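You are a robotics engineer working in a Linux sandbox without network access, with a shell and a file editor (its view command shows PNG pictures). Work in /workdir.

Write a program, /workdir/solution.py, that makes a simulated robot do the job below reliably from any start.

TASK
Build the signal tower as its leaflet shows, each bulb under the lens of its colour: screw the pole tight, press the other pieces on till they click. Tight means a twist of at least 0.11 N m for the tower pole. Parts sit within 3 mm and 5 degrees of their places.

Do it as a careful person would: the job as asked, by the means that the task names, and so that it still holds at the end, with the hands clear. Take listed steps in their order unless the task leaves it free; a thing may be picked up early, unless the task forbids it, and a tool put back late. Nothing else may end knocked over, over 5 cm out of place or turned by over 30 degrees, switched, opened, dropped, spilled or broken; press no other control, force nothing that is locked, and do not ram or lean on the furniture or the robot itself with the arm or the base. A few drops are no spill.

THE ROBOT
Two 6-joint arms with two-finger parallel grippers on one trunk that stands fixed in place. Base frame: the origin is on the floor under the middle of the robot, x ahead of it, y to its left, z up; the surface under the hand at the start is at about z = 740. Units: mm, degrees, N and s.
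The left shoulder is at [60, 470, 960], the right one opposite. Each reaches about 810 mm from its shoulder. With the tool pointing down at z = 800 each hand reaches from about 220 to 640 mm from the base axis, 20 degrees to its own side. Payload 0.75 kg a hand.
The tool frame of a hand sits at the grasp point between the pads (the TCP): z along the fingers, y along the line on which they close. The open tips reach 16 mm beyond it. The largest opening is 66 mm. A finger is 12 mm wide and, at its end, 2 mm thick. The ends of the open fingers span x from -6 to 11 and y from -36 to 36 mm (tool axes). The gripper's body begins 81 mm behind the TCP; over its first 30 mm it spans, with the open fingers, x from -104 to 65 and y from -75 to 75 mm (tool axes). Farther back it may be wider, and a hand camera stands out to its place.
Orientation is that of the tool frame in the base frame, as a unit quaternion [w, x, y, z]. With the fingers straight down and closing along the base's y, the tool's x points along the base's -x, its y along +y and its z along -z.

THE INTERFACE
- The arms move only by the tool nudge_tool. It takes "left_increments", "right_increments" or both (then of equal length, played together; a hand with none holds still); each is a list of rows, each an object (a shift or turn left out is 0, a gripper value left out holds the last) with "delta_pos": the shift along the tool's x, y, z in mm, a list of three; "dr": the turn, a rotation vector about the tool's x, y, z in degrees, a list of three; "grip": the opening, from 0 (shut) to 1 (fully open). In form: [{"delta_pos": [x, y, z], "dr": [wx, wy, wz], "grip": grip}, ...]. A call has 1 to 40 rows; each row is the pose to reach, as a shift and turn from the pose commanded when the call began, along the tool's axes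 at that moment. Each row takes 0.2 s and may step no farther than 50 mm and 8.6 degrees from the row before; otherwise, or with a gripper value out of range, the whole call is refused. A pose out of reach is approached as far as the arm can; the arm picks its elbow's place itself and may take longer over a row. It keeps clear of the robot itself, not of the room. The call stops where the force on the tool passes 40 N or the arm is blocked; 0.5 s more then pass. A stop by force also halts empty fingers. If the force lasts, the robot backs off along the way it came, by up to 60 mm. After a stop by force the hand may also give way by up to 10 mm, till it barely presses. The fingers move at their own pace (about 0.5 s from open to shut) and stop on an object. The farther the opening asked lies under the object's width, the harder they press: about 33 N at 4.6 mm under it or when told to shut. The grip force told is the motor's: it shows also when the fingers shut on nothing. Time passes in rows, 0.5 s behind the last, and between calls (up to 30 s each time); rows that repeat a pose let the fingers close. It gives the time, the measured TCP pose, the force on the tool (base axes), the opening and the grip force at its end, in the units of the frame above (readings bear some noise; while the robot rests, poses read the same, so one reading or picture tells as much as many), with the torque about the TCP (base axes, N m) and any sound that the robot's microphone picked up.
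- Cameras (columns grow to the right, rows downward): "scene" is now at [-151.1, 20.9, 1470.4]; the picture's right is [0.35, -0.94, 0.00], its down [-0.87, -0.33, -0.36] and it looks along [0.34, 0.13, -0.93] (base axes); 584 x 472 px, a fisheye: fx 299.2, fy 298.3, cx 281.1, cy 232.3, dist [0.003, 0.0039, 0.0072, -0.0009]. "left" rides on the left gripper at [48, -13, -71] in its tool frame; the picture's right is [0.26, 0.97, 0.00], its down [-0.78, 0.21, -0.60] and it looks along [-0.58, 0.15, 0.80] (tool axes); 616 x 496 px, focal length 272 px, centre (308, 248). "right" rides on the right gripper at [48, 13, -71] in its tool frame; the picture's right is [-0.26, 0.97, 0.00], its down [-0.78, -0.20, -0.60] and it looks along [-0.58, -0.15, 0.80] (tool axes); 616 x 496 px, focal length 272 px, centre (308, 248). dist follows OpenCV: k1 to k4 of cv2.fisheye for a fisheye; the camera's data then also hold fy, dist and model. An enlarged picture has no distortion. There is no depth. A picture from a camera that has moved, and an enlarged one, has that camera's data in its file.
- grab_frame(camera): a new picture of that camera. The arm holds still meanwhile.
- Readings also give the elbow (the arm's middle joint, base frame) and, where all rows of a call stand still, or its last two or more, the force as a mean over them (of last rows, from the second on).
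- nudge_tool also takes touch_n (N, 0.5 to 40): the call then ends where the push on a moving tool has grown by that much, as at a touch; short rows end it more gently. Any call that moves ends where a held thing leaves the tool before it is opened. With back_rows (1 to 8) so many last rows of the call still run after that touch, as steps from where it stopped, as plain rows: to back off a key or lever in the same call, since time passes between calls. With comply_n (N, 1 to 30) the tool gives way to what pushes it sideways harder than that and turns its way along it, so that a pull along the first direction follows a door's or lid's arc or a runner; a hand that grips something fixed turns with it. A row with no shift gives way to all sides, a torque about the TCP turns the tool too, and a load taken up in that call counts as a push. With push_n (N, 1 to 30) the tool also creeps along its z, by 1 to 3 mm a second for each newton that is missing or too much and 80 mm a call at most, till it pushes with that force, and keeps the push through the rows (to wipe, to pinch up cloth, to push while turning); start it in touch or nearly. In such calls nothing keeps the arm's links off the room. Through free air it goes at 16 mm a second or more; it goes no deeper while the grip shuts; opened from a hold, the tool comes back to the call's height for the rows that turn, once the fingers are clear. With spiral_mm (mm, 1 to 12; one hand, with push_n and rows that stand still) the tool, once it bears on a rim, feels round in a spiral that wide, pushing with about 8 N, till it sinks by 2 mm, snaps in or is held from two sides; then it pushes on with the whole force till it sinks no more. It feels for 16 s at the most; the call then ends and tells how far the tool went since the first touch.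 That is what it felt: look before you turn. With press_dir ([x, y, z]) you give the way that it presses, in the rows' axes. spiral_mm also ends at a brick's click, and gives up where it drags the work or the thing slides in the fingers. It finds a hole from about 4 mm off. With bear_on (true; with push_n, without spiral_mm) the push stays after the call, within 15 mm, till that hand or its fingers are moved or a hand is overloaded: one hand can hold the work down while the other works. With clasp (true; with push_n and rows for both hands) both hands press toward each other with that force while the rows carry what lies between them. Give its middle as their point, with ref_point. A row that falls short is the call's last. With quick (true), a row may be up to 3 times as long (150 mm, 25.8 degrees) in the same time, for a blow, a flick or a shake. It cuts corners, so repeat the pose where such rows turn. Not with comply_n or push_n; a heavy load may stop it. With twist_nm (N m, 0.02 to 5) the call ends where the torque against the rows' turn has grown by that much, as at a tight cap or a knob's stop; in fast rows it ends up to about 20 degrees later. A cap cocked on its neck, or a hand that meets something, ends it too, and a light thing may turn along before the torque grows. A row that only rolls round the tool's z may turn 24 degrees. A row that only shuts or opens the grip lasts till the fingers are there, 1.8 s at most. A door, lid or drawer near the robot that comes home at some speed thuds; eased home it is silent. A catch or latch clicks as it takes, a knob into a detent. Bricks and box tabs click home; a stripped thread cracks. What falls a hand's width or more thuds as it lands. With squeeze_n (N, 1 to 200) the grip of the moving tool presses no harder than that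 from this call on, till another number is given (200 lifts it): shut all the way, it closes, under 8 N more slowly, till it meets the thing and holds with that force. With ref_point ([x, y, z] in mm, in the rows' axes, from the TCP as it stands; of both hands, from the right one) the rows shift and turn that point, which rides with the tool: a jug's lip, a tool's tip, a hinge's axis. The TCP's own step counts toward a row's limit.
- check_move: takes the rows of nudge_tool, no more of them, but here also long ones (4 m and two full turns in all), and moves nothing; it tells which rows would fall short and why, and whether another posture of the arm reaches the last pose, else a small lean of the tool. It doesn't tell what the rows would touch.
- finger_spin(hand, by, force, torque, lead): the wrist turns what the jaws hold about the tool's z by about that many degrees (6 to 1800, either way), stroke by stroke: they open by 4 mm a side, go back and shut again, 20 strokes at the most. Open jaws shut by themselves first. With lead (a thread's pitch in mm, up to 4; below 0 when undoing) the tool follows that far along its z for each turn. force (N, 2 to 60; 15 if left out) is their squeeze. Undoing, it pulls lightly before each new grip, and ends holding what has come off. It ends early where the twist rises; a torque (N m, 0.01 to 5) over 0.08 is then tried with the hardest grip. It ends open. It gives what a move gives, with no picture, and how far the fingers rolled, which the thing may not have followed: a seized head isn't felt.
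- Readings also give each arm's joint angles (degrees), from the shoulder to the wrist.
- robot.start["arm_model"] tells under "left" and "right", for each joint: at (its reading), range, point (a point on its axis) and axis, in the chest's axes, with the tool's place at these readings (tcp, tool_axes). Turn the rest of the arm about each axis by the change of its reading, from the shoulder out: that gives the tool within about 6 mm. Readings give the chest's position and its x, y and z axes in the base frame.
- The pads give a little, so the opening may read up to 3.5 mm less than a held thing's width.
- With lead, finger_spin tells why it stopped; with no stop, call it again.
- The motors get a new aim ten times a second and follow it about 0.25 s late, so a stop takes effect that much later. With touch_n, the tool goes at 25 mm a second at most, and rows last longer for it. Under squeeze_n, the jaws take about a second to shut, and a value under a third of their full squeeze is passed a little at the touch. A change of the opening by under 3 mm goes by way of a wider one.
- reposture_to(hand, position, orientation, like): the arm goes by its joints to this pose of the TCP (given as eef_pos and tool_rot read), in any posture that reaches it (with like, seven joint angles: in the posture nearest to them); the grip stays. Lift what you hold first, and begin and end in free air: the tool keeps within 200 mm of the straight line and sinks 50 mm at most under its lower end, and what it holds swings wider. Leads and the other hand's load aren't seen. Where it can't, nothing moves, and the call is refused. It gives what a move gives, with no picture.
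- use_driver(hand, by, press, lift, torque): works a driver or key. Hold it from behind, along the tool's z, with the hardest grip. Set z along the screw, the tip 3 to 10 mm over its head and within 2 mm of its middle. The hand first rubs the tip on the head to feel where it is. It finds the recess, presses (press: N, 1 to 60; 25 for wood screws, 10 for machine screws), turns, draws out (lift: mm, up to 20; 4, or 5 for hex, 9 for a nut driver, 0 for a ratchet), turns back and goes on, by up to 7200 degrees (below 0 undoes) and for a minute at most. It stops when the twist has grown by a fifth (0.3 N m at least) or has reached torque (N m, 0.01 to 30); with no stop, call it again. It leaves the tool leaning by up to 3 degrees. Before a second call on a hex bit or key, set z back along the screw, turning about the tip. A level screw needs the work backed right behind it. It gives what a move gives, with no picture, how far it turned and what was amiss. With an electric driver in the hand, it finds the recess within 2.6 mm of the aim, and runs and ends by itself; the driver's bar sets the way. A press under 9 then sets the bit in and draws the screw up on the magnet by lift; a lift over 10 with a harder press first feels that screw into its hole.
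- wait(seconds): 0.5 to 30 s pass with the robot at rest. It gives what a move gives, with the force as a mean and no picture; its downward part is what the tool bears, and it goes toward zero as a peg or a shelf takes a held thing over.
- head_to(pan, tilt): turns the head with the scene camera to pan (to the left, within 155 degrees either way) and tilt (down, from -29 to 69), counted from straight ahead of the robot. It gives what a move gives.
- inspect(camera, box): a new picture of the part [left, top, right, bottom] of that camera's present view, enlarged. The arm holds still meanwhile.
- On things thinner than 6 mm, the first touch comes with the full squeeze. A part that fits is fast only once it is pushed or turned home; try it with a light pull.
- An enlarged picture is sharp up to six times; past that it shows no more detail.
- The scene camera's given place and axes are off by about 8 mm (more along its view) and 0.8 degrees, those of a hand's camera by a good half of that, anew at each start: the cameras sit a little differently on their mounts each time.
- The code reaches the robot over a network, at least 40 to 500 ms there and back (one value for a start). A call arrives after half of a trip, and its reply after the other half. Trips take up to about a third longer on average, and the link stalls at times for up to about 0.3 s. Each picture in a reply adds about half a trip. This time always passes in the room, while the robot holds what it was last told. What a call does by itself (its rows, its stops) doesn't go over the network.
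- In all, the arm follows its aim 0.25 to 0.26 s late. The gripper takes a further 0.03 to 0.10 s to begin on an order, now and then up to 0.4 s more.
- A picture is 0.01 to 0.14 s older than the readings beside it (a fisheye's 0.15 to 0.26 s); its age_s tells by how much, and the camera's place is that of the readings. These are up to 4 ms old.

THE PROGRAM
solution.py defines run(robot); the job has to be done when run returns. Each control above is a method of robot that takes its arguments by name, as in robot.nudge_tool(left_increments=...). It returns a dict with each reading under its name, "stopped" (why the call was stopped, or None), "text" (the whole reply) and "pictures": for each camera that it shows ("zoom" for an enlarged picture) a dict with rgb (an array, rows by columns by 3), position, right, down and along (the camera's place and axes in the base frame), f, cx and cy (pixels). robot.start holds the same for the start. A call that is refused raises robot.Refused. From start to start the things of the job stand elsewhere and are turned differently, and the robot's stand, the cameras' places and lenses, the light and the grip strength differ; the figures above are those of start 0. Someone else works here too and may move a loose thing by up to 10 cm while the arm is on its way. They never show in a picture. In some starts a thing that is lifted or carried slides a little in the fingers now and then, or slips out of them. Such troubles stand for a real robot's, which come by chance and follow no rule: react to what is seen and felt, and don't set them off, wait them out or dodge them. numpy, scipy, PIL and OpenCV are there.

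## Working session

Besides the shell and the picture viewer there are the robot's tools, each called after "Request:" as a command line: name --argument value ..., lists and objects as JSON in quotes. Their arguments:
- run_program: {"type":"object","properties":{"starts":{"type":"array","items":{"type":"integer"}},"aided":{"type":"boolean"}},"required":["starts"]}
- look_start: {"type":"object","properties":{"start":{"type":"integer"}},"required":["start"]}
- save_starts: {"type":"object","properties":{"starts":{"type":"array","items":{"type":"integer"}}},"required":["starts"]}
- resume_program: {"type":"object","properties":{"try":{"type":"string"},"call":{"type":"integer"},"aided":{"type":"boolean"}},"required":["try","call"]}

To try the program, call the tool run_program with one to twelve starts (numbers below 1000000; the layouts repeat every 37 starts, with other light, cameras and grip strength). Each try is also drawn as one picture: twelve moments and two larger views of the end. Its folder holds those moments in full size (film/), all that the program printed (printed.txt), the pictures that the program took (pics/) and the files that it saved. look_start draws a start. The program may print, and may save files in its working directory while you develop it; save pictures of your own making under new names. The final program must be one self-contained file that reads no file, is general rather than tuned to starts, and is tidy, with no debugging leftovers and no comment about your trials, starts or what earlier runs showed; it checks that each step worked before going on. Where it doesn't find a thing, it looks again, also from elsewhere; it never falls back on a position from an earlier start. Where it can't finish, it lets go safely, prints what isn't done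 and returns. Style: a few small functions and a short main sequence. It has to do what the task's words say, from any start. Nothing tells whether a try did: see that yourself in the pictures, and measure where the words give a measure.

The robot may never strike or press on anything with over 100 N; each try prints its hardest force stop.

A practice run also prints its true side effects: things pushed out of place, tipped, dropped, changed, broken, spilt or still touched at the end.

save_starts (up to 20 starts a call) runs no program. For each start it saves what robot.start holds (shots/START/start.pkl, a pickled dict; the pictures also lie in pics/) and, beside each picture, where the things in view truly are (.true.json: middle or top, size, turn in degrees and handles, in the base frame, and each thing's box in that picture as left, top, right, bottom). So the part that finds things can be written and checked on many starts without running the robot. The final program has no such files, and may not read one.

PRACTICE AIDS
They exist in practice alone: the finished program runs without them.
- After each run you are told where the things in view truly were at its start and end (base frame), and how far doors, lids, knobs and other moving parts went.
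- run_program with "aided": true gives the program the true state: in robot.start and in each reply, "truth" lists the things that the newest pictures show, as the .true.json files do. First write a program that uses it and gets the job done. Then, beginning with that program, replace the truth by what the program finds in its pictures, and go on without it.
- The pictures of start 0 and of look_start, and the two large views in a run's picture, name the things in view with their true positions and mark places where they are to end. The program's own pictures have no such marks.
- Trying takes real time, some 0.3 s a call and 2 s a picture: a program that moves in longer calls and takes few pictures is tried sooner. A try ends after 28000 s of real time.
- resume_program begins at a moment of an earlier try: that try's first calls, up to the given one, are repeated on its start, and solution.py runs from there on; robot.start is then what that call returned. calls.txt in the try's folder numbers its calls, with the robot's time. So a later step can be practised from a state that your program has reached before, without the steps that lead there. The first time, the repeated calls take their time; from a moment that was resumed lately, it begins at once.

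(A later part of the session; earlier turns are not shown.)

```bash
cd /workdir; ls; ls dev dev/src; wc -l dev/src/*; cat dev/src/a_head.py dev/src/b_shapes.py dev/src/c_arm.py
```

```text
dev
pics
runs
shots
solution.py
start0
dev:
act0.py
act1.py
base.py
bundle.py
bundle2.py
c1.py
c2.py
c3.py
col.py
det.py
e1.py
e2.py
e3.py
e4.py
e5.py
e6.py
e7.py
e8.py
hov.py
lib0.py
load.py
m0.py
mont.py
obs.pkl
src
survey_exp.py
tags.py
vis0.py

dev/src:
a_head.py
b_shapes.py
c_arm.py
d_view.py
e_find.py
f_hand.py
g_plan.py
h_bench.py
i_skills.py
   57 dev/src/a_head.py
  105 dev/src/b_shapes.py
   65 dev/src/c_arm.py
  138 dev/src/d_view.py
  100 dev/src/e_find.py
  160 dev/src/f_hand.py
  119 dev/src/g_plan.py
   88 dev/src/h_bench.py
  109 dev/src/i_skills.py
  941 total
"""Builds the signal tower of the leaflet with both arms.

The head camera finds the parts. The hand cameras then fit each part's outline to the picture, since the
arms' own readings are some millimetres and degrees off. Units: mm, degrees, N; poses are (position, axes).
"""
from collections import namedtuple

import cv2
import numpy as np
from scipy.spatial import ConvexHull
from scipy.spatial.transform import Rotation

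UP = np.array([0.0, 0.0, 1.0])
TABLE_Z = 740.0


class Trouble(Exception):
    """A step did not work."""


# ---------------------------------------------------------------- geometry

def unit(v):
    return v / np.maximum(np.linalg.norm(v, axis=-1, keepdims=True), 1e-9)


def distance(a, b):
    return np.linalg.norm(np.subtract(a, b), axis=-1)


def turn(vector):
    return Rotation.from_rotvec(vector, degrees=True).as_matrix()


def turn_vector(axes):
    return Rotation.from_matrix(axes).as_rotvec(degrees=True)


def align(a, b):
    """The smallest rotation that takes direction a to direction b."""
    normal = np.cross(a, b)
    return turn(unit(normal) * np.degrees(np.arctan2(np.linalg.norm(normal), a @ b)))


def angle_between(a, b):
    return np.degrees(np.arccos(np.clip(a @ b, -1, 1)))


def on_table(point):
    return np.array([point[0], point[1], TABLE_Z])


def tool_axes(heading, lean):
    """Fingers pointing down, their tips swung by lean toward the heading."""
    return turn(heading * UP) @ turn([0, -lean, 0]) @ np.diag([-1.0, 1.0, -1.0])


# ---------------------------------------------------------------- the parts

class Shape:
    """A body of revolution: its straight walls, the circles that show as edges, and its radius by height."""

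    def __init__(self, profile, rings, bore=0.0):
        profile = np.array(profile, float)
        self.walls = [(*a, *b) for a, b in zip(profile, profile[1:]) if b[1] - a[1] > 1.5]
        self.rings, self.bore, self.height = list(rings), bore, profile[-1, 1]
        self.radii = np.interp(np.arange(0.05, self.height, 0.1), profile[:, 1], profile[:, 0])

    @property
    def radius(self):
        return self.radii.max()

    def plus(self, other, seat, edges=True):
        """This shape with another one set on its axis, the seat above its base."""
        both = Shape([(0, 0), (0, max(self.height, seat + other.height))], self.rings)
        both.walls = list(self.walls)
        for radii, start in ((self.radii, 0), (other.radii, round(seat * 10))):
            both.radii[start:start + len(radii)] = np.maximum(both.radii[start:start + len(radii)], radii)
        if edges:
            both.walls += [(r0, z0 + seat, r1, z1 + seat) for r0, z0, r1, z1 in other.walls]
            both.rings += [(r, z + seat) for r, z in other.rings]
        return both

    def hides(self, base, axis, points, eye):
        """Which points the body hides from the eye."""
        rays = (points - base)[:, None] + unit(eye - points)[:, None] * np.geomspace(0.7, 330, 60)[:, None]
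        z = rays @ axis
        r = np.sqrt(np.maximum((rays ** 2).sum(2) - z ** 2, 0))
        outer = self.radii[(z * 10).astype(int).clip(0, len(self.radii) - 1)]
        return ((z > 0.1) & (z < self.height - 0.1) & (r < outer - 0.12) & (r >= self.bore * 1.01)).any(1)

    def cover(self, base, axis=UP):
        return lambda points, eye: self.hides(base, axis, points, eye)

    def outline(self, base, axis, eye, spacing=1.2):
        """Points on the edges that the eye sees, and the edges' directions there."""
        near, side = across(axis, eye - base)
        eye_z, eye_r = (eye - base) @ axis, (eye - base) @ near
        points, tangents = [], []
        for r, z in self.rings:
            t = np.linspace(0, 2 * np.pi, max(8, int(2 * np.pi * r / spacing)), endpoint=False)[:, None]
            points.append(base + z * axis + r * (np.cos(t) * near + np.sin(t) * side))
            tangents.append(np.cos(t) * side - np.sin(t) * near)
        for r0, z0, r1, z1 in self.walls:
            c = (r0 + (r1 - r0) / (z1 - z0) * (eye_z - z0)) / eye_r
            count = max(1, int((z1 - z0) / spacing))
            for sign in (1, -1) if abs(c) < 1 else ():
                out = c * near + sign * np.sqrt(1 - c * c) * side
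                run = (z1 - z0) * axis + (r1 - r0) * out
                points.append(base + z0 * axis + r0 * out + (np.arange(count)[:, None] + 0.5) / count * run)
                tangents.append(np.tile(unit(run), (count, 1)))
        points, tangents = np.vstack(points), np.vstack(tangents)
        seen = ~self.hides(base, axis, points, eye)
        return points[seen], tangents[seen]


def across(axis, toward):
    """Two directions square to the axis, the first as near to the given one as can be."""
    near = unit(toward - axis * (toward @ axis))
    return near, np.cross(axis, near)


SPIGOT = Shape([(21, 0), (21, 4.8), (19.7, 6)], [(21, 4.8), (19.7, 6)])
PIN = Shape([(4, 0), (4, 8), (3, 9)], [(4, 0), (3, 9)])
STUD = Shape([(6, 0), (6, 11), (5, 12)], [(5, 12)])
HEXAGON = Shape([(14, 0), (14, 10)], [])
FOOT = Shape([(50, 0), (50, 13), (49, 14)], [(50, 0), (49.4, 13.7)]).plus(HEXAGON, 14, False).plus(STUD, 24)
COLLAR = Shape([(28, 0), (28, 11), (24, 15)], [(28, 0), (28, 11), (24, 15), (16.5, 15)], bore=16.5)
POLE = Shape([(12.5, 0), (12.5, 63.5), (12, 64)], [(12.5, 0), (12.3, 63.7), (6.35, 64)])
HOUSING = Shape([(17, 0), (25, 8), (25, 36)], [(17, 0), (25, 8), (25, 36)]).plus(SPIGOT, 36).plus(PIN, 42)
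BULB = Shape([(9, 0), (9, 10), (8.5, 10.5), (8.5, 21), (7.5, 25), (0, 28)], [(9, 0), (8.8, 10.2), (7.5, 25)])
LENS = Shape([(25, 0), (25, 40)], [(25, 0), (25, 37), (25, 40)]).plus(SPIGOT, 40).plus(PIN, 46)
BUZZER = Shape([(25, 0), (25, 26)], [(25, z) for z in (0, 11, 21, 26)] + [(21, 26)]).plus(SPIGOT, 26)
COVER = Shape([(25, 0), (25, 12), (15, 14.7), (0, 16)], [(25, 0), (25, 12)])

# seat: height of its base in the finished tower; entry: how far above the seat it first meets the part below;
# hold: height on it where the pads grip; width: across the pads; paint: its colours, each at a radius and height
Part = namedtuple('Part', 'name shape seat entry hold width paint')


def tier(colour, seat):
    return [Part(f'{colour} bulb', BULB, seat + 6, 9, 19, 17, [(colour, 8, 17), (colour, 4, 26)]),
            Part(f'{colour} lens', LENS, seat, 6, 27, 50, [(colour, 24, 15), (colour, 24, 30), ('matt', 14, 46)])]


PARTS = [Part('foot', FOOT, 0, 0, 30, 27, [('matt', 44, 14), ('matt', 34, 14)]),
         Part('collar', COLLAR, 14, 10, 15, 56, [('light', 20, 15), ('light', 25, 14)]),
         Part('pole', POLE, 24, 12, 48, 25, [('light', 9.5, 64), ('matt', 2, 63), ('mirror', 11, 35)]),
         Part('housing', HOUSING, 74, 14, 24, 50, [('gloss', 24, 12), ('gloss', 24, 30), ('matt', 14, 42)]),
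         *tier('green', 110), *tier('amber', 150), *tier('red', 190),
         Part('buzzer', BUZZER, 230, 6, 19, 50, [('light', 24, 25), ('light', 24, 6), ('matt', 14, 32)]),
         Part('cover', COVER, 256, 6, 14, 50, [('gloss', 24, 6), ('matt', 20, 13), ('matt', 6, 15)])]


def tower_shape(count):
    """The tower with its first parts in place. The collar has play, so its edges don't count."""
    tower = FOOT
    for part in PARTS[1:count]:
        tower = tower.plus(part.shape, part.seat, edges=part.shape is not COLLAR)
    return tower


# ---------------------------------------------------------------- arm kinematics

UPPER_ARM, FOREARM, WRIST_TO_TCP, REACH = 305.8, 300.0, 199.7, 588.0
JOINT_AXES = np.array([[0, 0, 1], [0, 1, 0], [0, 1, 0], [1, 0, 0], [0, 1, 0], [1, 0, 0]], float)
LINKS = [0, UPPER_ARM, FOREARM, 0, WRIST_TO_TCP, 0]
STIFFNESS = np.array([43, 265, 227, 78, 37, 10.4])  # N m per radian
LOWEST = np.array([-100, -150, 10, -110, 13, -165])  # the wrist bends one way only, clear of its singularity
HIGHEST = np.array([100, -11, 160, 110, 118, 165])
FLANGE = turn([0, 90, 0])


def joints_for(shoulder, position, axes):
    """Joint angles for a pose; where it is too far, for the nearest pose on the way to it."""
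    wrist = position - WRIST_TO_TCP * axes[:, 2] - shoulder
    span = np.clip(np.linalg.norm(wrist), 100, REACH)
    pan, rise = np.degrees([np.arctan2(wrist[1], wrist[0]), np.arcsin(unit(wrist)[2])])
    upper, fore = (np.degrees(np.arccos((a * a + span * span - b * b) / (2 * a * span)))
                   for a, b in ((UPPER_ARM, FOREARM), (FOREARM, UPPER_ARM)))
    rest = (turn(pan * UP) @ turn([0, fore - rise, 0])).T @ axes @ FLANGE.T
    wrist_angles = np.arctan2(rest[1, 0], -rest[2, 0]), np.arccos(rest[0, 0]), np.arctan2(rest[0, 1], rest[0, 2])
    return np.r_[pan, -rise - upper, upper + fore, np.degrees(wrist_angles)]


def linkage(shoulder, joints):
    """The places and axes of the six joints, and the tool's pose."""
    position, frame, places, axes = shoulder, np.eye(3), [], []
    for rotation, axis, length in zip(turn(JOINT_AXES * joints[:, None]), JOINT_AXES, LINKS):
        places.append(position)
        axes.append(frame @ axis)
        frame = frame @ rotation
        position = position + length * frame[:, 0]
    return np.array(places), np.array(axes), (position, frame @ FLANGE)


def straight(start, end, step=35.0, turn_step=7.0):
    """Poses along a straight line, without the first."""
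    spin = turn_vector(end[1] @ start[1].T)
    count = int(max(1, np.ceil(distance(end[0], start[0]) / step), np.ceil(np.linalg.norm(spin) / turn_step)))
    return [(start[0] + t * (end[0] - start[0]), turn(t * spin) @ start[1]) for t in np.arange(1, count + 1) / count]


def raised(pose, height):
    return pose[0] + height * UP, pose[1]


def reachable(shoulder, pose):
    """The pose, or the nearest one that the arm can take."""
    return linkage(shoulder, joints_for(shoulder, *pose).clip(LOWEST, HIGHEST))[2]


def swing(shoulder, start, end):
    """Poses on the way that turns all joints evenly, which stays in reach and off the wrist's singularity."""
    first, last = joints_for(shoulder, *start), joints_for(shoulder, *end)
    count = 1 + int(np.abs(last - first).max() / 7)
    return [linkage(shoulder, joints)[2] for joints in np.linspace(first, last, count + 1)[1:]]


def yielding(shoulder, pose, force):
    """The shift and turn of the command that make the soft joints press the tool down with this force, and only down."""
    places, axes, (tip, _) = linkage(shoulder, joints_for(shoulder, *pose))
    levers = np.cross(axes, tip - places)
    bends = levers @ (-force * UP) / 1000 / STIFFNESS
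    return bends @ levers, np.degrees(bends @ axes)
```

```bash
cd /workdir; cat dev/src/d_view.py dev/src/e_find.py
```

```text
# ---------------------------------------------------------------- fitting outlines to pictures

Fit = namedtuple('Fit', 'base axis score')


class View:
    """A picture with its camera's place. covers are tests that tell which points something nearer hides."""

    def __init__(self, picture, camera=None, covers=()):
        self.eye, self.axes = camera or camera_of(picture)
        self.f, self.centre, self.covers = picture['f'], np.array([picture['cx'], picture['cy']]), list(covers)
        self.rgb = cv2.GaussianBlur(picture['rgb'].astype(np.float32), (0, 0), 0.9)
        level = 8 * np.sqrt(cv2.GaussianBlur(self.rgb.mean(2), (0, 0), 3) / 100 + 0.1)[..., None]
        self.slopes = cv2.Sobel(self.rgb, -1, 1, 0) / level, cv2.Sobel(self.rgb, -1, 0, 1) / level
        self.maps = {}

    def pixels(self, points):
        local = (points - self.eye) @ self.axes
        return self.centre + self.f * local[..., :2] / np.maximum(local[..., 2:], 1.0)

    def scale(self, point):
        """Pixels to a millimetre at this point."""
        return self.f / max((point - self.eye) @ self.axes[:, 2], 30)

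    def frames(self, points):
        pixels = self.pixels(points)
        return np.all((pixels > 3) & (pixels < np.array(self.rgb.shape[1::-1]) - 4), axis=-1)

    def uncovered(self, points):
        return ~np.any([np.zeros(len(points), bool)] + [cover(points, self.eye) for cover in self.covers], axis=0)

    def normals(self, points, tangents):
        along = unit(self.pixels(points + tangents) - self.pixels(points - tangents))
        return along[:, ::-1] * [-1, 1]

    def edges(self, points, normals, reach):
        """How many pixels along its normal each point lies from the likeliest edge, and that edge's clearness."""
        steps = np.arange(-np.ceil(2.5 * reach + 1), np.ceil(2.5 * reach + 1) + 0.1, 0.5)
        spots = self.pixels(points)[:, None] + normals[:, None] * steps[:, None]
        strength = contrast(*(sample(slope, spots) for slope in self.slopes), *normals.T[:, :, None, None])
        before, here, after = strength[:, :-2], strength[:, 1:-1], strength[:, 2:]
        clearness = np.where((here >= before) & (here > after), here / (here + 4), 0)
        best = np.arange(len(points)), np.argmax(clearness * np.exp(-0.5 * (steps[1:-1] / reach) ** 2), axis=1)
        peak = (before - after)[best] / np.minimum((before - 2 * here + after)[best], -1e-6)
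        return steps[1:-1][best[1]] + 0.25 * peak.clip(-1, 1), clearness[best]

    def pose_step(self, points, tangents, pivot, reach, stiffness, pull):
        """The shift and the turn about the pivot that bring the points onto edges, held back by a prior."""
        normals = self.normals(points, tangents)
        offsets, clearness = self.edges(points, normals, reach)
        moves = [*np.eye(3)[:, None], *(np.radians(np.cross(axis, points - pivot)) for axis in np.eye(3))]
        jacobian = np.column_stack([((self.pixels(points + 0.01 * move) - self.pixels(points)) * normals).sum(1) * 100
                                    for move in moves])
        step = np.zeros(6)
        for _ in range(4):
            weights = 0.15 * clearness / (1 + ((offsets - jacobian @ step) / (0.7 * reach)) ** 2) ** 2 / reach ** 2
            step = np.linalg.solve(jacobian.T @ (jacobian * weights[:, None]) + np.diag(stiffness),
                                   jacobian.T @ (weights * offsets) + stiffness * pull)
        return step[:3], step[3:], np.sum(clearness * np.exp(-0.5 * (offsets / reach) ** 2))

    def edge_maps(self, cell):
        """Coarse maps of how edge-like each place is, for eight directions."""
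        maps = self.maps.setdefault(cell, [])
        for angle in np.arange(len(maps), 8) * np.pi / 8:
            strength = contrast(*self.slopes, np.float32(np.cos(angle)), np.float32(np.sin(angle)))
            spread = cv2.dilate(strength / (strength + 4), np.ones((cell // 2 * 2 + 1,) * 2))
            maps.append(cv2.GaussianBlur(spread, (0, 0), 0.6 * cell)[::cell, ::cell])
        return np.array(maps)


def camera_of(picture):
    axes = np.column_stack([picture['right'], picture['down'], picture['along']])
    return np.array(picture['position'], float), Rotation.from_matrix(axes).as_matrix()


def sample(image, spots):
    return cv2.remap(image, spots.astype(np.float32), None, cv2.INTER_LINEAR, borderMode=cv2.BORDER_REPLICATE)


def contrast(slope_x, slope_y, normal_x, normal_y):
    """How much more the colour changes along the normal than across it."""
    return np.maximum(np.linalg.norm(slope_x * normal_x + slope_y * normal_y, axis=2)
                      - np.linalg.norm(slope_y * normal_x - slope_x * normal_y, axis=2), 0)


def pivot_height(shape):
    return max(shape.height / 2, shape.height - 40)


def refine(view, shape, base, axis, shift=10.0, tilt=4.0, prior=None):
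    """Fits a shape that is within about 2 mm. shift and tilt tell how far it may be from the prior pose."""
    height, (base0, axis0) = pivot_height(shape), prior or (base, axis)
    pivot, score = base + height * axis, 0.0
    for reach in (1.6, 1.2, 0.8, 0.6, 0.4, 0.25, 0.25):
        points, tangents = shape.outline(pivot - height * axis, axis, view.eye)
        seen = view.frames(points) & view.uncovered(points)
        if seen.sum() < 10:
            return Fit(base0, axis0, 0.0)
        pull = np.r_[base0 + height * axis0 - pivot, np.degrees(np.cross(axis, axis0))]
        move, spin, support = view.pose_step(points[seen], tangents[seen], pivot, max(1.0, reach * view.scale(pivot)),
                                             np.repeat([shift, tilt], 3) ** -2.0, pull)
        pivot, axis, score = pivot + move, turn(spin) @ axis, support / max(seen.sum(), 0.3 * len(points))
    return Fit(pivot - height * axis, axis, score)


def locate(view, shape, base, axis, spread, tilt=3.0):
    """Searches the picture for a shape up to spread away from where it is expected, and fits it."""
    height = pivot_height(shape)
    pivot = base + height * axis
    cell = max(1, round(view.scale(pivot)))
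    span = int(spread * view.scale(pivot) / cell) + 1
    maps = np.pad(view.edge_maps(cell), ((0, 0), (2 * span,) * 2, (2 * span,) * 2), constant_values=0.1)
    depths = 0.04 * distance(pivot, view.eye) * np.arange(-4, 5)
    near, side = across(axis, view.eye - base)
    tilts = [turn(0.8 * tilt * (np.cos(a) * near + np.sin(a) * side)) @ axis for a in np.arange(6) * np.pi / 3]
    guesses = []
    for lean in [axis] + (tilts if shape.height * np.radians(tilt) > 3.5 else []):
        for depth in depths[np.abs(depths) < 0.7 * spread + 2]:
            middle = pivot + depth * unit(pivot - view.eye)
            points, tangents = shape.outline(middle - height * lean, lean, view.eye, 2.0)
            seen = view.uncovered(points)
            directions = np.round(np.arctan2(*view.normals(points, tangents).T[::-1]) * 8 / np.pi).astype(int) % 8
            corners = np.round(view.pixels(points) / cell).astype(int) + span
            total, size = np.zeros((2 * span + 1,) * 2, np.float32), 2 * span + 1
            for (u, v), direction in zip(corners[seen], directions[seen]):
                if 0 <= u <= maps.shape[2] - size and 0 <= v <= maps.shape[1] - size:
                    total += maps[direction, v:v + size, u:u + size] - 0.1
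            for v, u in np.argwhere(total == cv2.dilate(total, np.ones((5, 5)))):
                moved = middle + view.axes[:, :2] @ [u - span, v - span] * cell / view.scale(middle)
                guesses.append((total[v, u] / max(seen.sum(), 1), moved, lean))
    starts = []
    for _, middle, lean in sorted(guesses, key=lambda guess: -guess[0]):
        if len(starts) < 5 and all(distance(middle, other) > 3 for other, _ in starts):
            starts.append((middle, lean))
    return max((refine(view, shape, middle - height * lean, lean, 10.0, tilt, (middle - height * axis, axis))
                for middle, lean in starts), key=lambda fit: fit.score)


# ---------------------------------------------------------------- finding the parts on the table

# Brightness, red less green and blue less green, as logarithms against the table's colour; then their spreads.
PAINTS = {'table': ((-0.1, 0.0, 0.0), (0.4, 0.13, 0.13)), 'mirror': ((-0.42, 0.0, 0.0), (0.25, 0.12, 0.12)),
          'matt': ((-0.6, 0.36, 0.13), (0.4, 0.12, 0.12)), 'gloss': ((-1.4, 0.05, 0.02), (0.45, 0.2, 0.15)),
          'light': ((0.1, 0.3, 0.1), (0.4, 0.13, 0.12)), 'green': ((-0.6, -0.65, -0.42), (0.7, 0.3, 0.2)),
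          'amber': ((-0.4, 0.68, -0.68), (0.7, 0.25, 0.35)), 'red': ((-0.5, 1.1, 0.05), (0.7, 0.35, 0.2))}
CELL = 4.0
GRID = np.stack(np.broadcast_arrays(*np.ogrid[200:860:CELL, -520:520:CELL], TABLE_Z), axis=-1)


def mosaic(pictures):
    """Joins enlarged pictures of one camera into one."""
    f = min(picture['f'] for picture in pictures)
    corners = [(np.array([(0, 0), p['rgb'].shape[1::-1]]) - (p['cx'], p['cy'])) * f / p['f'] for p in pictures]
    low, high = np.min(corners, axis=(0, 1)), np.max(corners, axis=(0, 1))
    rgb = np.zeros((*(high - low).astype(int)[::-1], 3), np.uint8)
    for picture, (corner, _) in zip(pictures, corners):
        placing = np.column_stack([np.eye(2) * f / picture['f'], corner - low])
        cv2.warpAffine(picture['rgb'], placing, rgb.shape[1::-1], rgb, borderMode=cv2.BORDER_TRANSPARENT)
    return {**pictures[0], 'rgb': rgb, 'f': f, 'cx': -low[0], 'cy': -low[1]}


def paint_maps(view):
    """For each paint, how much every pixel looks like it."""
    red, green, blue = np.log(view.rgb + 8).transpose(2, 0, 1)
    colours = np.dstack([(red + green + blue) / 3, red - green, blue - green])
    greenish = (colours[..., 1] < -0.18) & (np.abs(colours[..., 2] + 0.12) < 0.25) & (green > 4)
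    colours -= np.median(colours[greenish], axis=0) if greenish.any() else 0
    return {name: np.exp(-0.5 * (((colours - np.float32(mean)) / np.float32(spread)) ** 2).sum(2))
            for name, (mean, spread) in PAINTS.items()}


def paint_score(view, maps, part, bases, axis=UP):
    """How well the colours fit the part at each of these places, less how far its main colour runs on outside it."""
    toward = view.eye - bases
    near = unit(toward - np.outer(toward @ axis, axis))[:, None]
    side = np.cross(axis, near)

    def likeness(paint, radius, height, angles):
        t = np.radians(angles)[:, None]
        points = bases[:, None] + height * axis + radius * (np.cos(t) * near + np.sin(t) * side)
        return sample(maps[paint], view.pixels(points))

    inside = np.mean([likeness(*spot, [-65, -35, 0, 35, 65]).mean(1) for spot in part.paint], axis=0)
    paint, outer = part.paint[0][0], part.shape.radius + 8
    outside = np.hstack([likeness(paint, outer, part.paint[0][2], [-90, 90]), likeness(paint, outer, 0, [0]),
                         likeness(paint, outer, part.shape.height, [180])])
    return inside - 0.6 * outside.mean(1)


def table_mask(view, maps):
    """Which cells of the grid are table, with what stands on it closed over."""
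    bare = (sample(maps['table'], view.pixels(GRID)) > 0.3) & view.frames(GRID)
    bare = np.pad(cv2.morphologyEx(bare.astype(np.uint8), cv2.MORPH_OPEN, np.ones((3, 3))), 40)
    return cv2.morphologyEx(bare, cv2.MORPH_CLOSE, np.ones((36, 36)))[41:-39, 41:-39] > 0


def candidates_for(view, maps, part, spots):
    """Up to three places where both the colours and the outline of the part fit, each with its merit."""
    paint, radius, height = part.paint[0]
    marks = spots + radius * unit((view.eye - spots) * [1, 1, 0]) + height * UP
    likely = sample(maps[paint], view.pixels(marks)[:, None])[:, 0] > 0.15
    spots = spots[likely][view.uncovered(marks[likely])]
    scores = paint_score(view, maps, part, spots) if len(spots) else np.zeros(1)
    for _ in range(3):
        if scores.max() < 0.3:
            return
        spot, colour, height = spots[scores.argmax()], scores.max(), pivot_height(part.shape)
        scores[distance(spots, spot) < 30] = 0
        fit = locate(view, part.shape, spot, UP, 8, 1.0)
        ray = fit.base + height * fit.axis - view.eye
        if fit.score > 0.4:
            yield colour + 2 * fit.score, part, on_table(view.eye + ray * (TABLE_Z + height - view.eye[2]) / ray[2])


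def find_parts(view, maps, parts):
    """Where those of the parts stand that this view shows clearly, by name. The first part is sought first."""
    spots, found = GRID[table_mask(view, maps)], {}
    for group in (parts[:1], parts, parts) if len(spots) else ():
        candidates = [candidate for part in group if part.name not in found
                      for candidate in candidates_for(view, maps, part, spots)]
        for _, part, place in sorted(candidates, key=lambda candidate: -candidate[0]):
            if part.name not in found and all(distance(place, other) > 28 for other in found.values()):
                found[part.name] = place
                view.covers.append(part.shape.cover(place))
    return found


def leaflet_posts(table):
    """Upright cylinders (x, y, radius, top) that stand for what rises behind the free table, as the leaflets do."""
    behind = np.maximum.accumulate(table, axis=0) & ~table
    depth = cv2.distanceTransform(behind.astype(np.uint8), cv2.DIST_L2, 5) * CELL
    posts = []
    for inset, radius, height in ((20, 20, 110), (60, 30, 270)):
        for contour in cv2.findContours(np.uint8(depth > inset), cv2.RETR_EXTERNAL, cv2.CHAIN_APPROX_NONE)[0]:
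            posts += [(*GRID[row, column, :2], radius, TABLE_Z + height) for column, row in contour[::6, 0]]
    return posts
```

```bash
cd /workdir; cat dev/src/f_hand.py dev/src/g_plan.py
```

```text
# ---------------------------------------------------------------- one arm with its gripper and camera

OPEN_WIDTH = 66.0
PAD = np.array([2.0, 0.0, 4.0])  # the middle of the pads, in tool axes
TIP_NEAR, TIP_FAR = np.array([9.75, 0.35, 16.6]), np.array([-0.2, 0, 15.6])  # a finger's corners, y from its pad
BACK_NEAR, BACK_FAR = np.array([15.4, 16, -15]), np.array([-17, 4.65, -30])
FINGER = [np.array([TIP_NEAR, TIP_FAR, (9.75, 2, 16), (0, 2, 16), (20, 29, -41), (20, 5.8, -41), (-28, 7.7, -60),
                    (-28, 30, -60), (20, 7.7, -60)]),
          np.array([(x, y, z) for y in (6, 36) for x, z in ((20, -41), (29, -44), (32, -52), (30, -62), (0, -62))])]

Reply = namedtuple('Reply', 'stopped heard')


def both_fingers(points, width):
    return [(points + [0, width / 2, 0]) * [1, side, 1] for side in (1, -1)]


def finger_cover(pose, width):
    hulls = [ConvexHull(pose[0] + corners @ pose[1].T).equations
             for piece in FINGER for corners in both_fingers(piece, width)]

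    def cover(points, eye):
        hidden = np.zeros(len(points), bool)
        for planes in hulls:
            rate = (points - eye) @ planes[:, :3].T
            crossing = (0.6 - planes[:, :3] @ eye - planes[:, 3]) / np.where(np.abs(rate) < 1e-9, 1e-9, rate)
            hidden |= np.where(rate < 0, crossing, 0).max(1) < np.where(rate >= 0, crossing, 1).min(1).clip(max=1)
        return hidden
    return cover


def camera_by_fingers(picture, pose, width):
    """The hand camera's true place and axes in the tool frame, from the fingers' edges in its picture."""
    eye, axes = camera_of(picture)
    view = View(picture, ((eye - pose[0]) @ pose[1], pose[1].T @ axes))
    lines = [(a + np.linspace(0.12, 0.9, count)[:, None] * (b - a), unit(b - a))
             for a, b, count in ((TIP_NEAR, BACK_NEAR, 24), (TIP_NEAR, TIP_FAR, 8), (TIP_FAR, BACK_FAR, 30))]
    points = np.vstack(both_fingers(np.vstack([line for line, _ in lines]), width))
    tangents = np.vstack(both_fingers(np.vstack([np.tile(way, (len(line), 1)) for line, way in lines]), 0))
    shifts = np.mgrid[-12:12.1:1.5, -12:12.1:1.5, -12:12.1:1.5].reshape(3, -1).T
    grey, normals = cv2.GaussianBlur(view.rgb.mean(2), (0, 0), 3), view.normals(points, tangents)
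    one, other = (sample(grey, view.pixels(points - shifts[:, None]) + gap * normals) for gap in (4, -4))
    view.eye = view.eye + shifts[np.minimum(np.abs(one - other), 60).mean(1).argmax()]
    turned = np.zeros(3)
    for reach in (6, 4, 3, 2, 1.5, 1, 1):
        move, spin, _ = view.pose_step(points, tangents, view.eye, reach, np.repeat([1e-3, 1], 3), np.r_[0, 0, 0, -turned])
        view.eye, view.axes, turned = view.eye - move, turn(-spin) @ view.axes, turned + spin
    return view.eye, view.axes


class Hand:
    """read: the pose that the motors give; aim: the one last commanded; error: the turn from read to true axes."""

    def __init__(self, robot, side):
        self.robot, self.side, self.lens = robot, side, robot.start['pictures'][side]
        self.shoulder = np.add(robot.start['chest position'], robot.start['arm_model'][side]['point'][1])
        self.take(robot.start)
        self.aim, self.error = self.read, np.eye(3)
        self.mount = camera_by_fingers(self.lens, self.read, self.width)
        self.load = self.grasped = None  # the part in the fingers; its base and axis in the tool frame

    def take(self, reply):
        w, x, y, z = reply[self.side + '_tool_rot']
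        self.read = np.array(reply[self.side + '_eef_pos']), Rotation.from_quat([x, y, z, w]).as_matrix()
        self.torque, self.width = np.array(reply[self.side + '_torque']), reply[self.side + '_width']

    @property
    def pose(self):
        return self.read[0], self.error @ self.read[1]

    @property
    def held(self):
        """Base and axis of the part in the fingers."""
        position, axes = self.pose
        return position + axes @ self.grasped[0], axes @ self.grasped[1]

    def note_held(self, base, axis):
        position, axes = self.pose
        self.grasped = (base - position) @ axes, axis @ axes

    def heading(self, point):
        return np.degrees(np.arctan2(*(point - self.shoulder)[1::-1]))

    def radial(self, point):
        return distance(point[..., :2], self.shoulder[:2])

    def play(self, poses, grip=None, may_stop=False, **options):
        """Commands the poses one after the other, with more between them where they lie too far apart."""
        turn_step = 24 if may_stop else 8.2
        poses = [pose for a, b in zip([self.aim] + poses, poses) for pose in straight(a, b, 45, turn_step)]
        heard = []
        for first in range(0, len(poses), 40):
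            (origin, frame), batch = self.aim, poses[first:first + 40]
            rows = [{'delta_pos': ((position - origin) @ frame).tolist(), 'dr': turn_vector(frame.T @ axes).tolist(),
                     **({} if grip is None else {'grip': grip})} for position, axes in batch]
            reply = self.robot.nudge_tool(**{self.side + '_increments': rows}, **options)
            self.take(reply)
            self.aim = self.read if reply['stopped'] or 'out of reach' in reply['text'] else batch[-1]
            heard += [sound for line in reply['text'].splitlines() if line.startswith('heard')
                      for sound in line.replace(',', ' ').split()[1:]]
            if reply['stopped'] and not may_stop:
                raise Trouble(f'the {self.side} arm was stopped: {reply["stopped"]}')
            if reply['stopped']:
                break
        return Reply(reply['stopped'], heard)

    def rise(self, height):
        path = straight(self.aim, raised(self.aim, height), 25)
        return self.play([reachable(self.shoulder, pose) for pose in path] if height > 70 else path)

    def grip(self, opening, **options):
        return self.play([self.aim] * 3, grip=opening, **options)

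    def settle(self, pose, tries=3, tolerance=0.8):
        """Shifts the command by what is missing, till the soft arm really stands at this true pose."""
        for _ in range(tries):
            position, axes = self.pose
            spin = self.error.T @ pose[1] @ axes.T @ self.error
            self.play(straight(self.aim, (self.aim[0] + pose[0] - position, spin @ self.aim[1]), 20, 4))
            if np.linalg.norm((pose[0] - self.read[0]) * [1, 1, 0.4]) < tolerance:
                return

    def pressing(self, pose, force):
        shift, spin = yielding(self.shoulder, self.read, force)
        return pose[0] + shift, turn(spin) @ pose[1]

    def press(self, pose, force):
        """Goes slowly to the command that is this force beyond the pose."""
        target = self.pressing(pose, force)
        return self.play(straight(self.aim, target, 4, 1) + [target])

    def let_go(self, neutral):
        """Takes the pressure off and opens. neutral is a command with the reading that it gave in free air."""
        (position, axes), reading = neutral
        eased = position + self.read[0] - reading + 4 * UP, axes
        self.load = None
        return self.play(straight(self.aim, eased, 12, 2), may_stop=True).heard + self.grip(1).heard

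    def look(self, *bodies):
        """An enlarged view of upright cylinders, each given as (base, radius, height)."""
        position, axes = self.pose
        camera = position + axes @ self.mount[0], axes @ self.mount[1]
        angles = np.arange(8) * np.pi / 4
        circle = np.column_stack([np.cos(angles), np.sin(angles), 0 * angles])
        points = np.vstack([base + radius * circle + z * UP for base, radius, height in bodies for z in (0, height)])
        local = (points - camera[0]) @ camera[1]
        pixels = [self.lens['cx'], self.lens['cy']] + self.lens['f'] * local[:, :2] / np.maximum(local[:, 2:], 10)
        size = np.array(self.lens['rgb'].shape[1::-1])
        low, high = pixels.min(0).clip(0, size - 60), pixels.max(0).clip(60, size)
        box = np.r_[np.minimum(low, high - 60), high].round().astype(int).tolist()
        picture = self.robot.inspect(camera=self.side, box=box)['pictures']['zoom']
        return View(picture, camera, [finger_cover(self.pose, self.width)])

    def level_by(self, fit):
        """Corrects the error by something that truly stands upright, and gives where its base is then."""
        correction = align(fit.axis, UP)
        self.error = correction @ self.error
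        return self.read[0] + correction @ (fit.base - self.read[0])


# ---------------------------------------------------------------- keeping clear of things

FINGER_POINTS = [(x, side * (OPEN_WIDTH / 2 + y), z) for side in (1, -1)
                 for z, thick, far, near in ((15, 2, 0, 10), (3, 8, -5, 12), (-10, 13, -10, 14), (-24, 20, -15, 17),
                                             (-42, 32, -21, 26), (-60, 36, -28, 32))
                 for y in (0, thick) for x in (far, (far + near) / 2, near)]
BODY_POINTS = [(x, side * y, z) for side in (1, -1) for z in (-81, -115)
               for x, y in ((-104, 0), (-104, 28), (-70, 28), (-38, 50), (-38, 75), (0, 75), (38, 75), (38, 50), (0, 0))]
CAMERA_POINTS = [(65, y, z) for y in (-32, 0, 32) for z in (-62, -110)]
TOOL_POINTS = np.array(FINGER_POINTS + BODY_POINTS + CAMERA_POINTS, float)
APPROACH_Z = TABLE_Z + 100  # from this height down, a hand steers by its camera


def clearance(hand, poses, posts):
    """The least room between the arm with its load, in any of these poses, and the posts or the table."""
    balls = []
    for position, axes in poses:
        places = linkage(hand.shoulder, joints_for(hand.shoulder, position, axes))[0]
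        tool = np.column_stack([position + TOOL_POINTS @ axes.T, np.zeros(len(TOOL_POINTS))])
        arm = [np.r_[places[3] + t * (places[2] - places[3]), 38] for t in (0, 0.15, 0.3, 0.5, 0.75)]
        arm += [np.r_[position - back * axes[:, 2], 42] for back in (130, 165)]
        if hand.load:
            base, axis = position + axes @ hand.grasped[0], axes @ hand.grasped[1]
            rim = hand.load.shape.radius * np.array(across(axis, np.array([1.0, 0.3, 0.1])))
            arm += [np.r_[base + offset, 0] for offset in (0, *rim, *-rim)]
        balls += [tool, arm]
    over_table = min((np.array(group)[len(FINGER_POINTS):, 2] - TABLE_Z).min() for group in balls[::2])
    balls = np.vstack(balls)
    beside, above = distance(balls[:, None, :2], posts[:, :2]) - posts[:, 2], balls[:, 2:3] - posts[:, 3]
    gaps = np.where((beside > 0) & (above > 0), np.hypot(beside, above), np.maximum(beside, above))
    return min(over_table, (gaps - balls[:, 3:]).min())


def strain(hand, pose):
    """By how many millimetres and degrees the pose is beyond what the arm can take."""
    position, axes = reachable(hand.shoulder, pose)
    return distance(position, pose[0]) + np.linalg.norm(turn_vector(axes.T @ pose[1]))


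def travel(hand, pose, posts, **options):
    """Up, across and down to a true pose, no higher than it takes to pass everything with room to spare."""
    start, end, routes = hand.aim, (pose[0], hand.error.T @ pose[1]), []
    for height in np.arange(max(hand.read[0][2], end[0][2]), TABLE_Z + 400, 20):
        rise, fall = ([reachable(hand.shoulder, step) for step in straight(a, raised(a, max(0, height + 12 - a[0][2])))]
                      for a in (start, end))
        crossing = swing(hand.shoulder, rise[-1], fall[-1])
        room = min(clearance(hand, rise[-1:] + crossing, posts) - 40, clearance(hand, rise + fall, posts) - 8, 0)
        routes.append((room, rise + crossing + fall[-2::-1] + [reachable(hand.shoulder, end)]))
        if room == 0:
            break
    hand.play(max(routes, key=lambda route: route[0])[1], **options)


def grasp_pose(part, base, axes):
    """The tool's pose that grips an upright part, with the finger tips just clear of what it stands on."""
    pad = PAD * [part.shape is not POLE, 1, 1]
    tip_depth = max((axes @ (pad - tip))[2] for tip in (TIP_NEAR, TIP_FAR))
    return base + max(part.hold, tip_depth + 2) * UP - axes @ pad, axes


def approach(pose):
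    return raised(pose, max(50, APPROACH_Z - pose[0][2]))


def grasp_cost(hand, part, base, axes, posts):
    """What speaks against gripping or setting down like this: too little room, or too long a reach."""
    low = grasp_pose(part, base, axes)
    path = [low] + straight(low, approach(low), 30)
    overreach = strain(hand, low) + 0.3 * strain(hand, path[-1])
    if overreach > 12:
        return np.inf
    room = clearance(hand, path + [reachable(hand.shoulder, raised(low, height)) for height in (160, 240)], posts)
    return overreach + 0.2 * max(0, 25 - room) + 1.0 * max(0, 12 - room) + 5 * max(0, 4 - room)


def best_grasp(hand, part, base, lean, posts, limit=np.inf):
    """The cost and the axes of the best way to grip with this lean, turned as little as can be."""
    best = limit, None
    for offset in sorted(range(-150, 151, 15), key=abs):
        if 0.02 * abs(offset) < best[0]:
            axes = tool_axes(hand.heading(base) + offset, lean)
            best = min(best, (0.02 * abs(offset) + grasp_cost(hand, part, base, axes, posts), axes), key=lambda b: b[0])
    return best if best[1] is not None else (np.inf, None)


Plan = namedtuple('Plan', 'cost hand lean axes')


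def plan_grasp(hands, part, base, posts, lean_cost):
    """Chooses the hand, the lean and the heading for a pick. lean_cost(hand, lean) stands for what follows it."""
    best = Plan(np.inf, None, None, None)
    options = [(lean_cost(hand, lean), hand, lean) for hand in hands if hand.radial(base) < 790
               for lean in range(0, 50, 4)]
    for later, hand, lean in sorted(options, key=lambda option: option[0]):
        if later < best.cost:
            cost, axes = best_grasp(hand, part, base, lean, posts, best.cost - later)
            best = min(best, Plan(later + cost, hand, lean, axes), key=lambda plan: plan.cost)
    return best


def over_tower(hand, part, base, lean, gap):
    """The pose that holds the part this far above its seat."""
    return grasp_pose(part, base + (part.seat + gap) * UP, tool_axes(hand.heading(base), lean))


def safe_gap(part):
    """How far above its seat a part is well over all of the tower."""
    return tower_shape(PARTS.index(part)).height - part.seat + 22


def mounting_cost(hand, part, base, lean):
    """What speaks against this lean at the tower. Some lean lets the camera see past the part; the pole takes none."""
    overreach = strain(hand, over_tower(hand, part, base, lean, 0)) \
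        + 0.4 * strain(hand, over_tower(hand, part, base, lean, safe_gap(part)))
    if overreach > 12 or (part.shape is POLE and lean):
        return np.inf
    return overreach + (0 if part.shape is POLE else 0.15 * abs(lean - (8 if part.shape is COLLAR else 16)))
```

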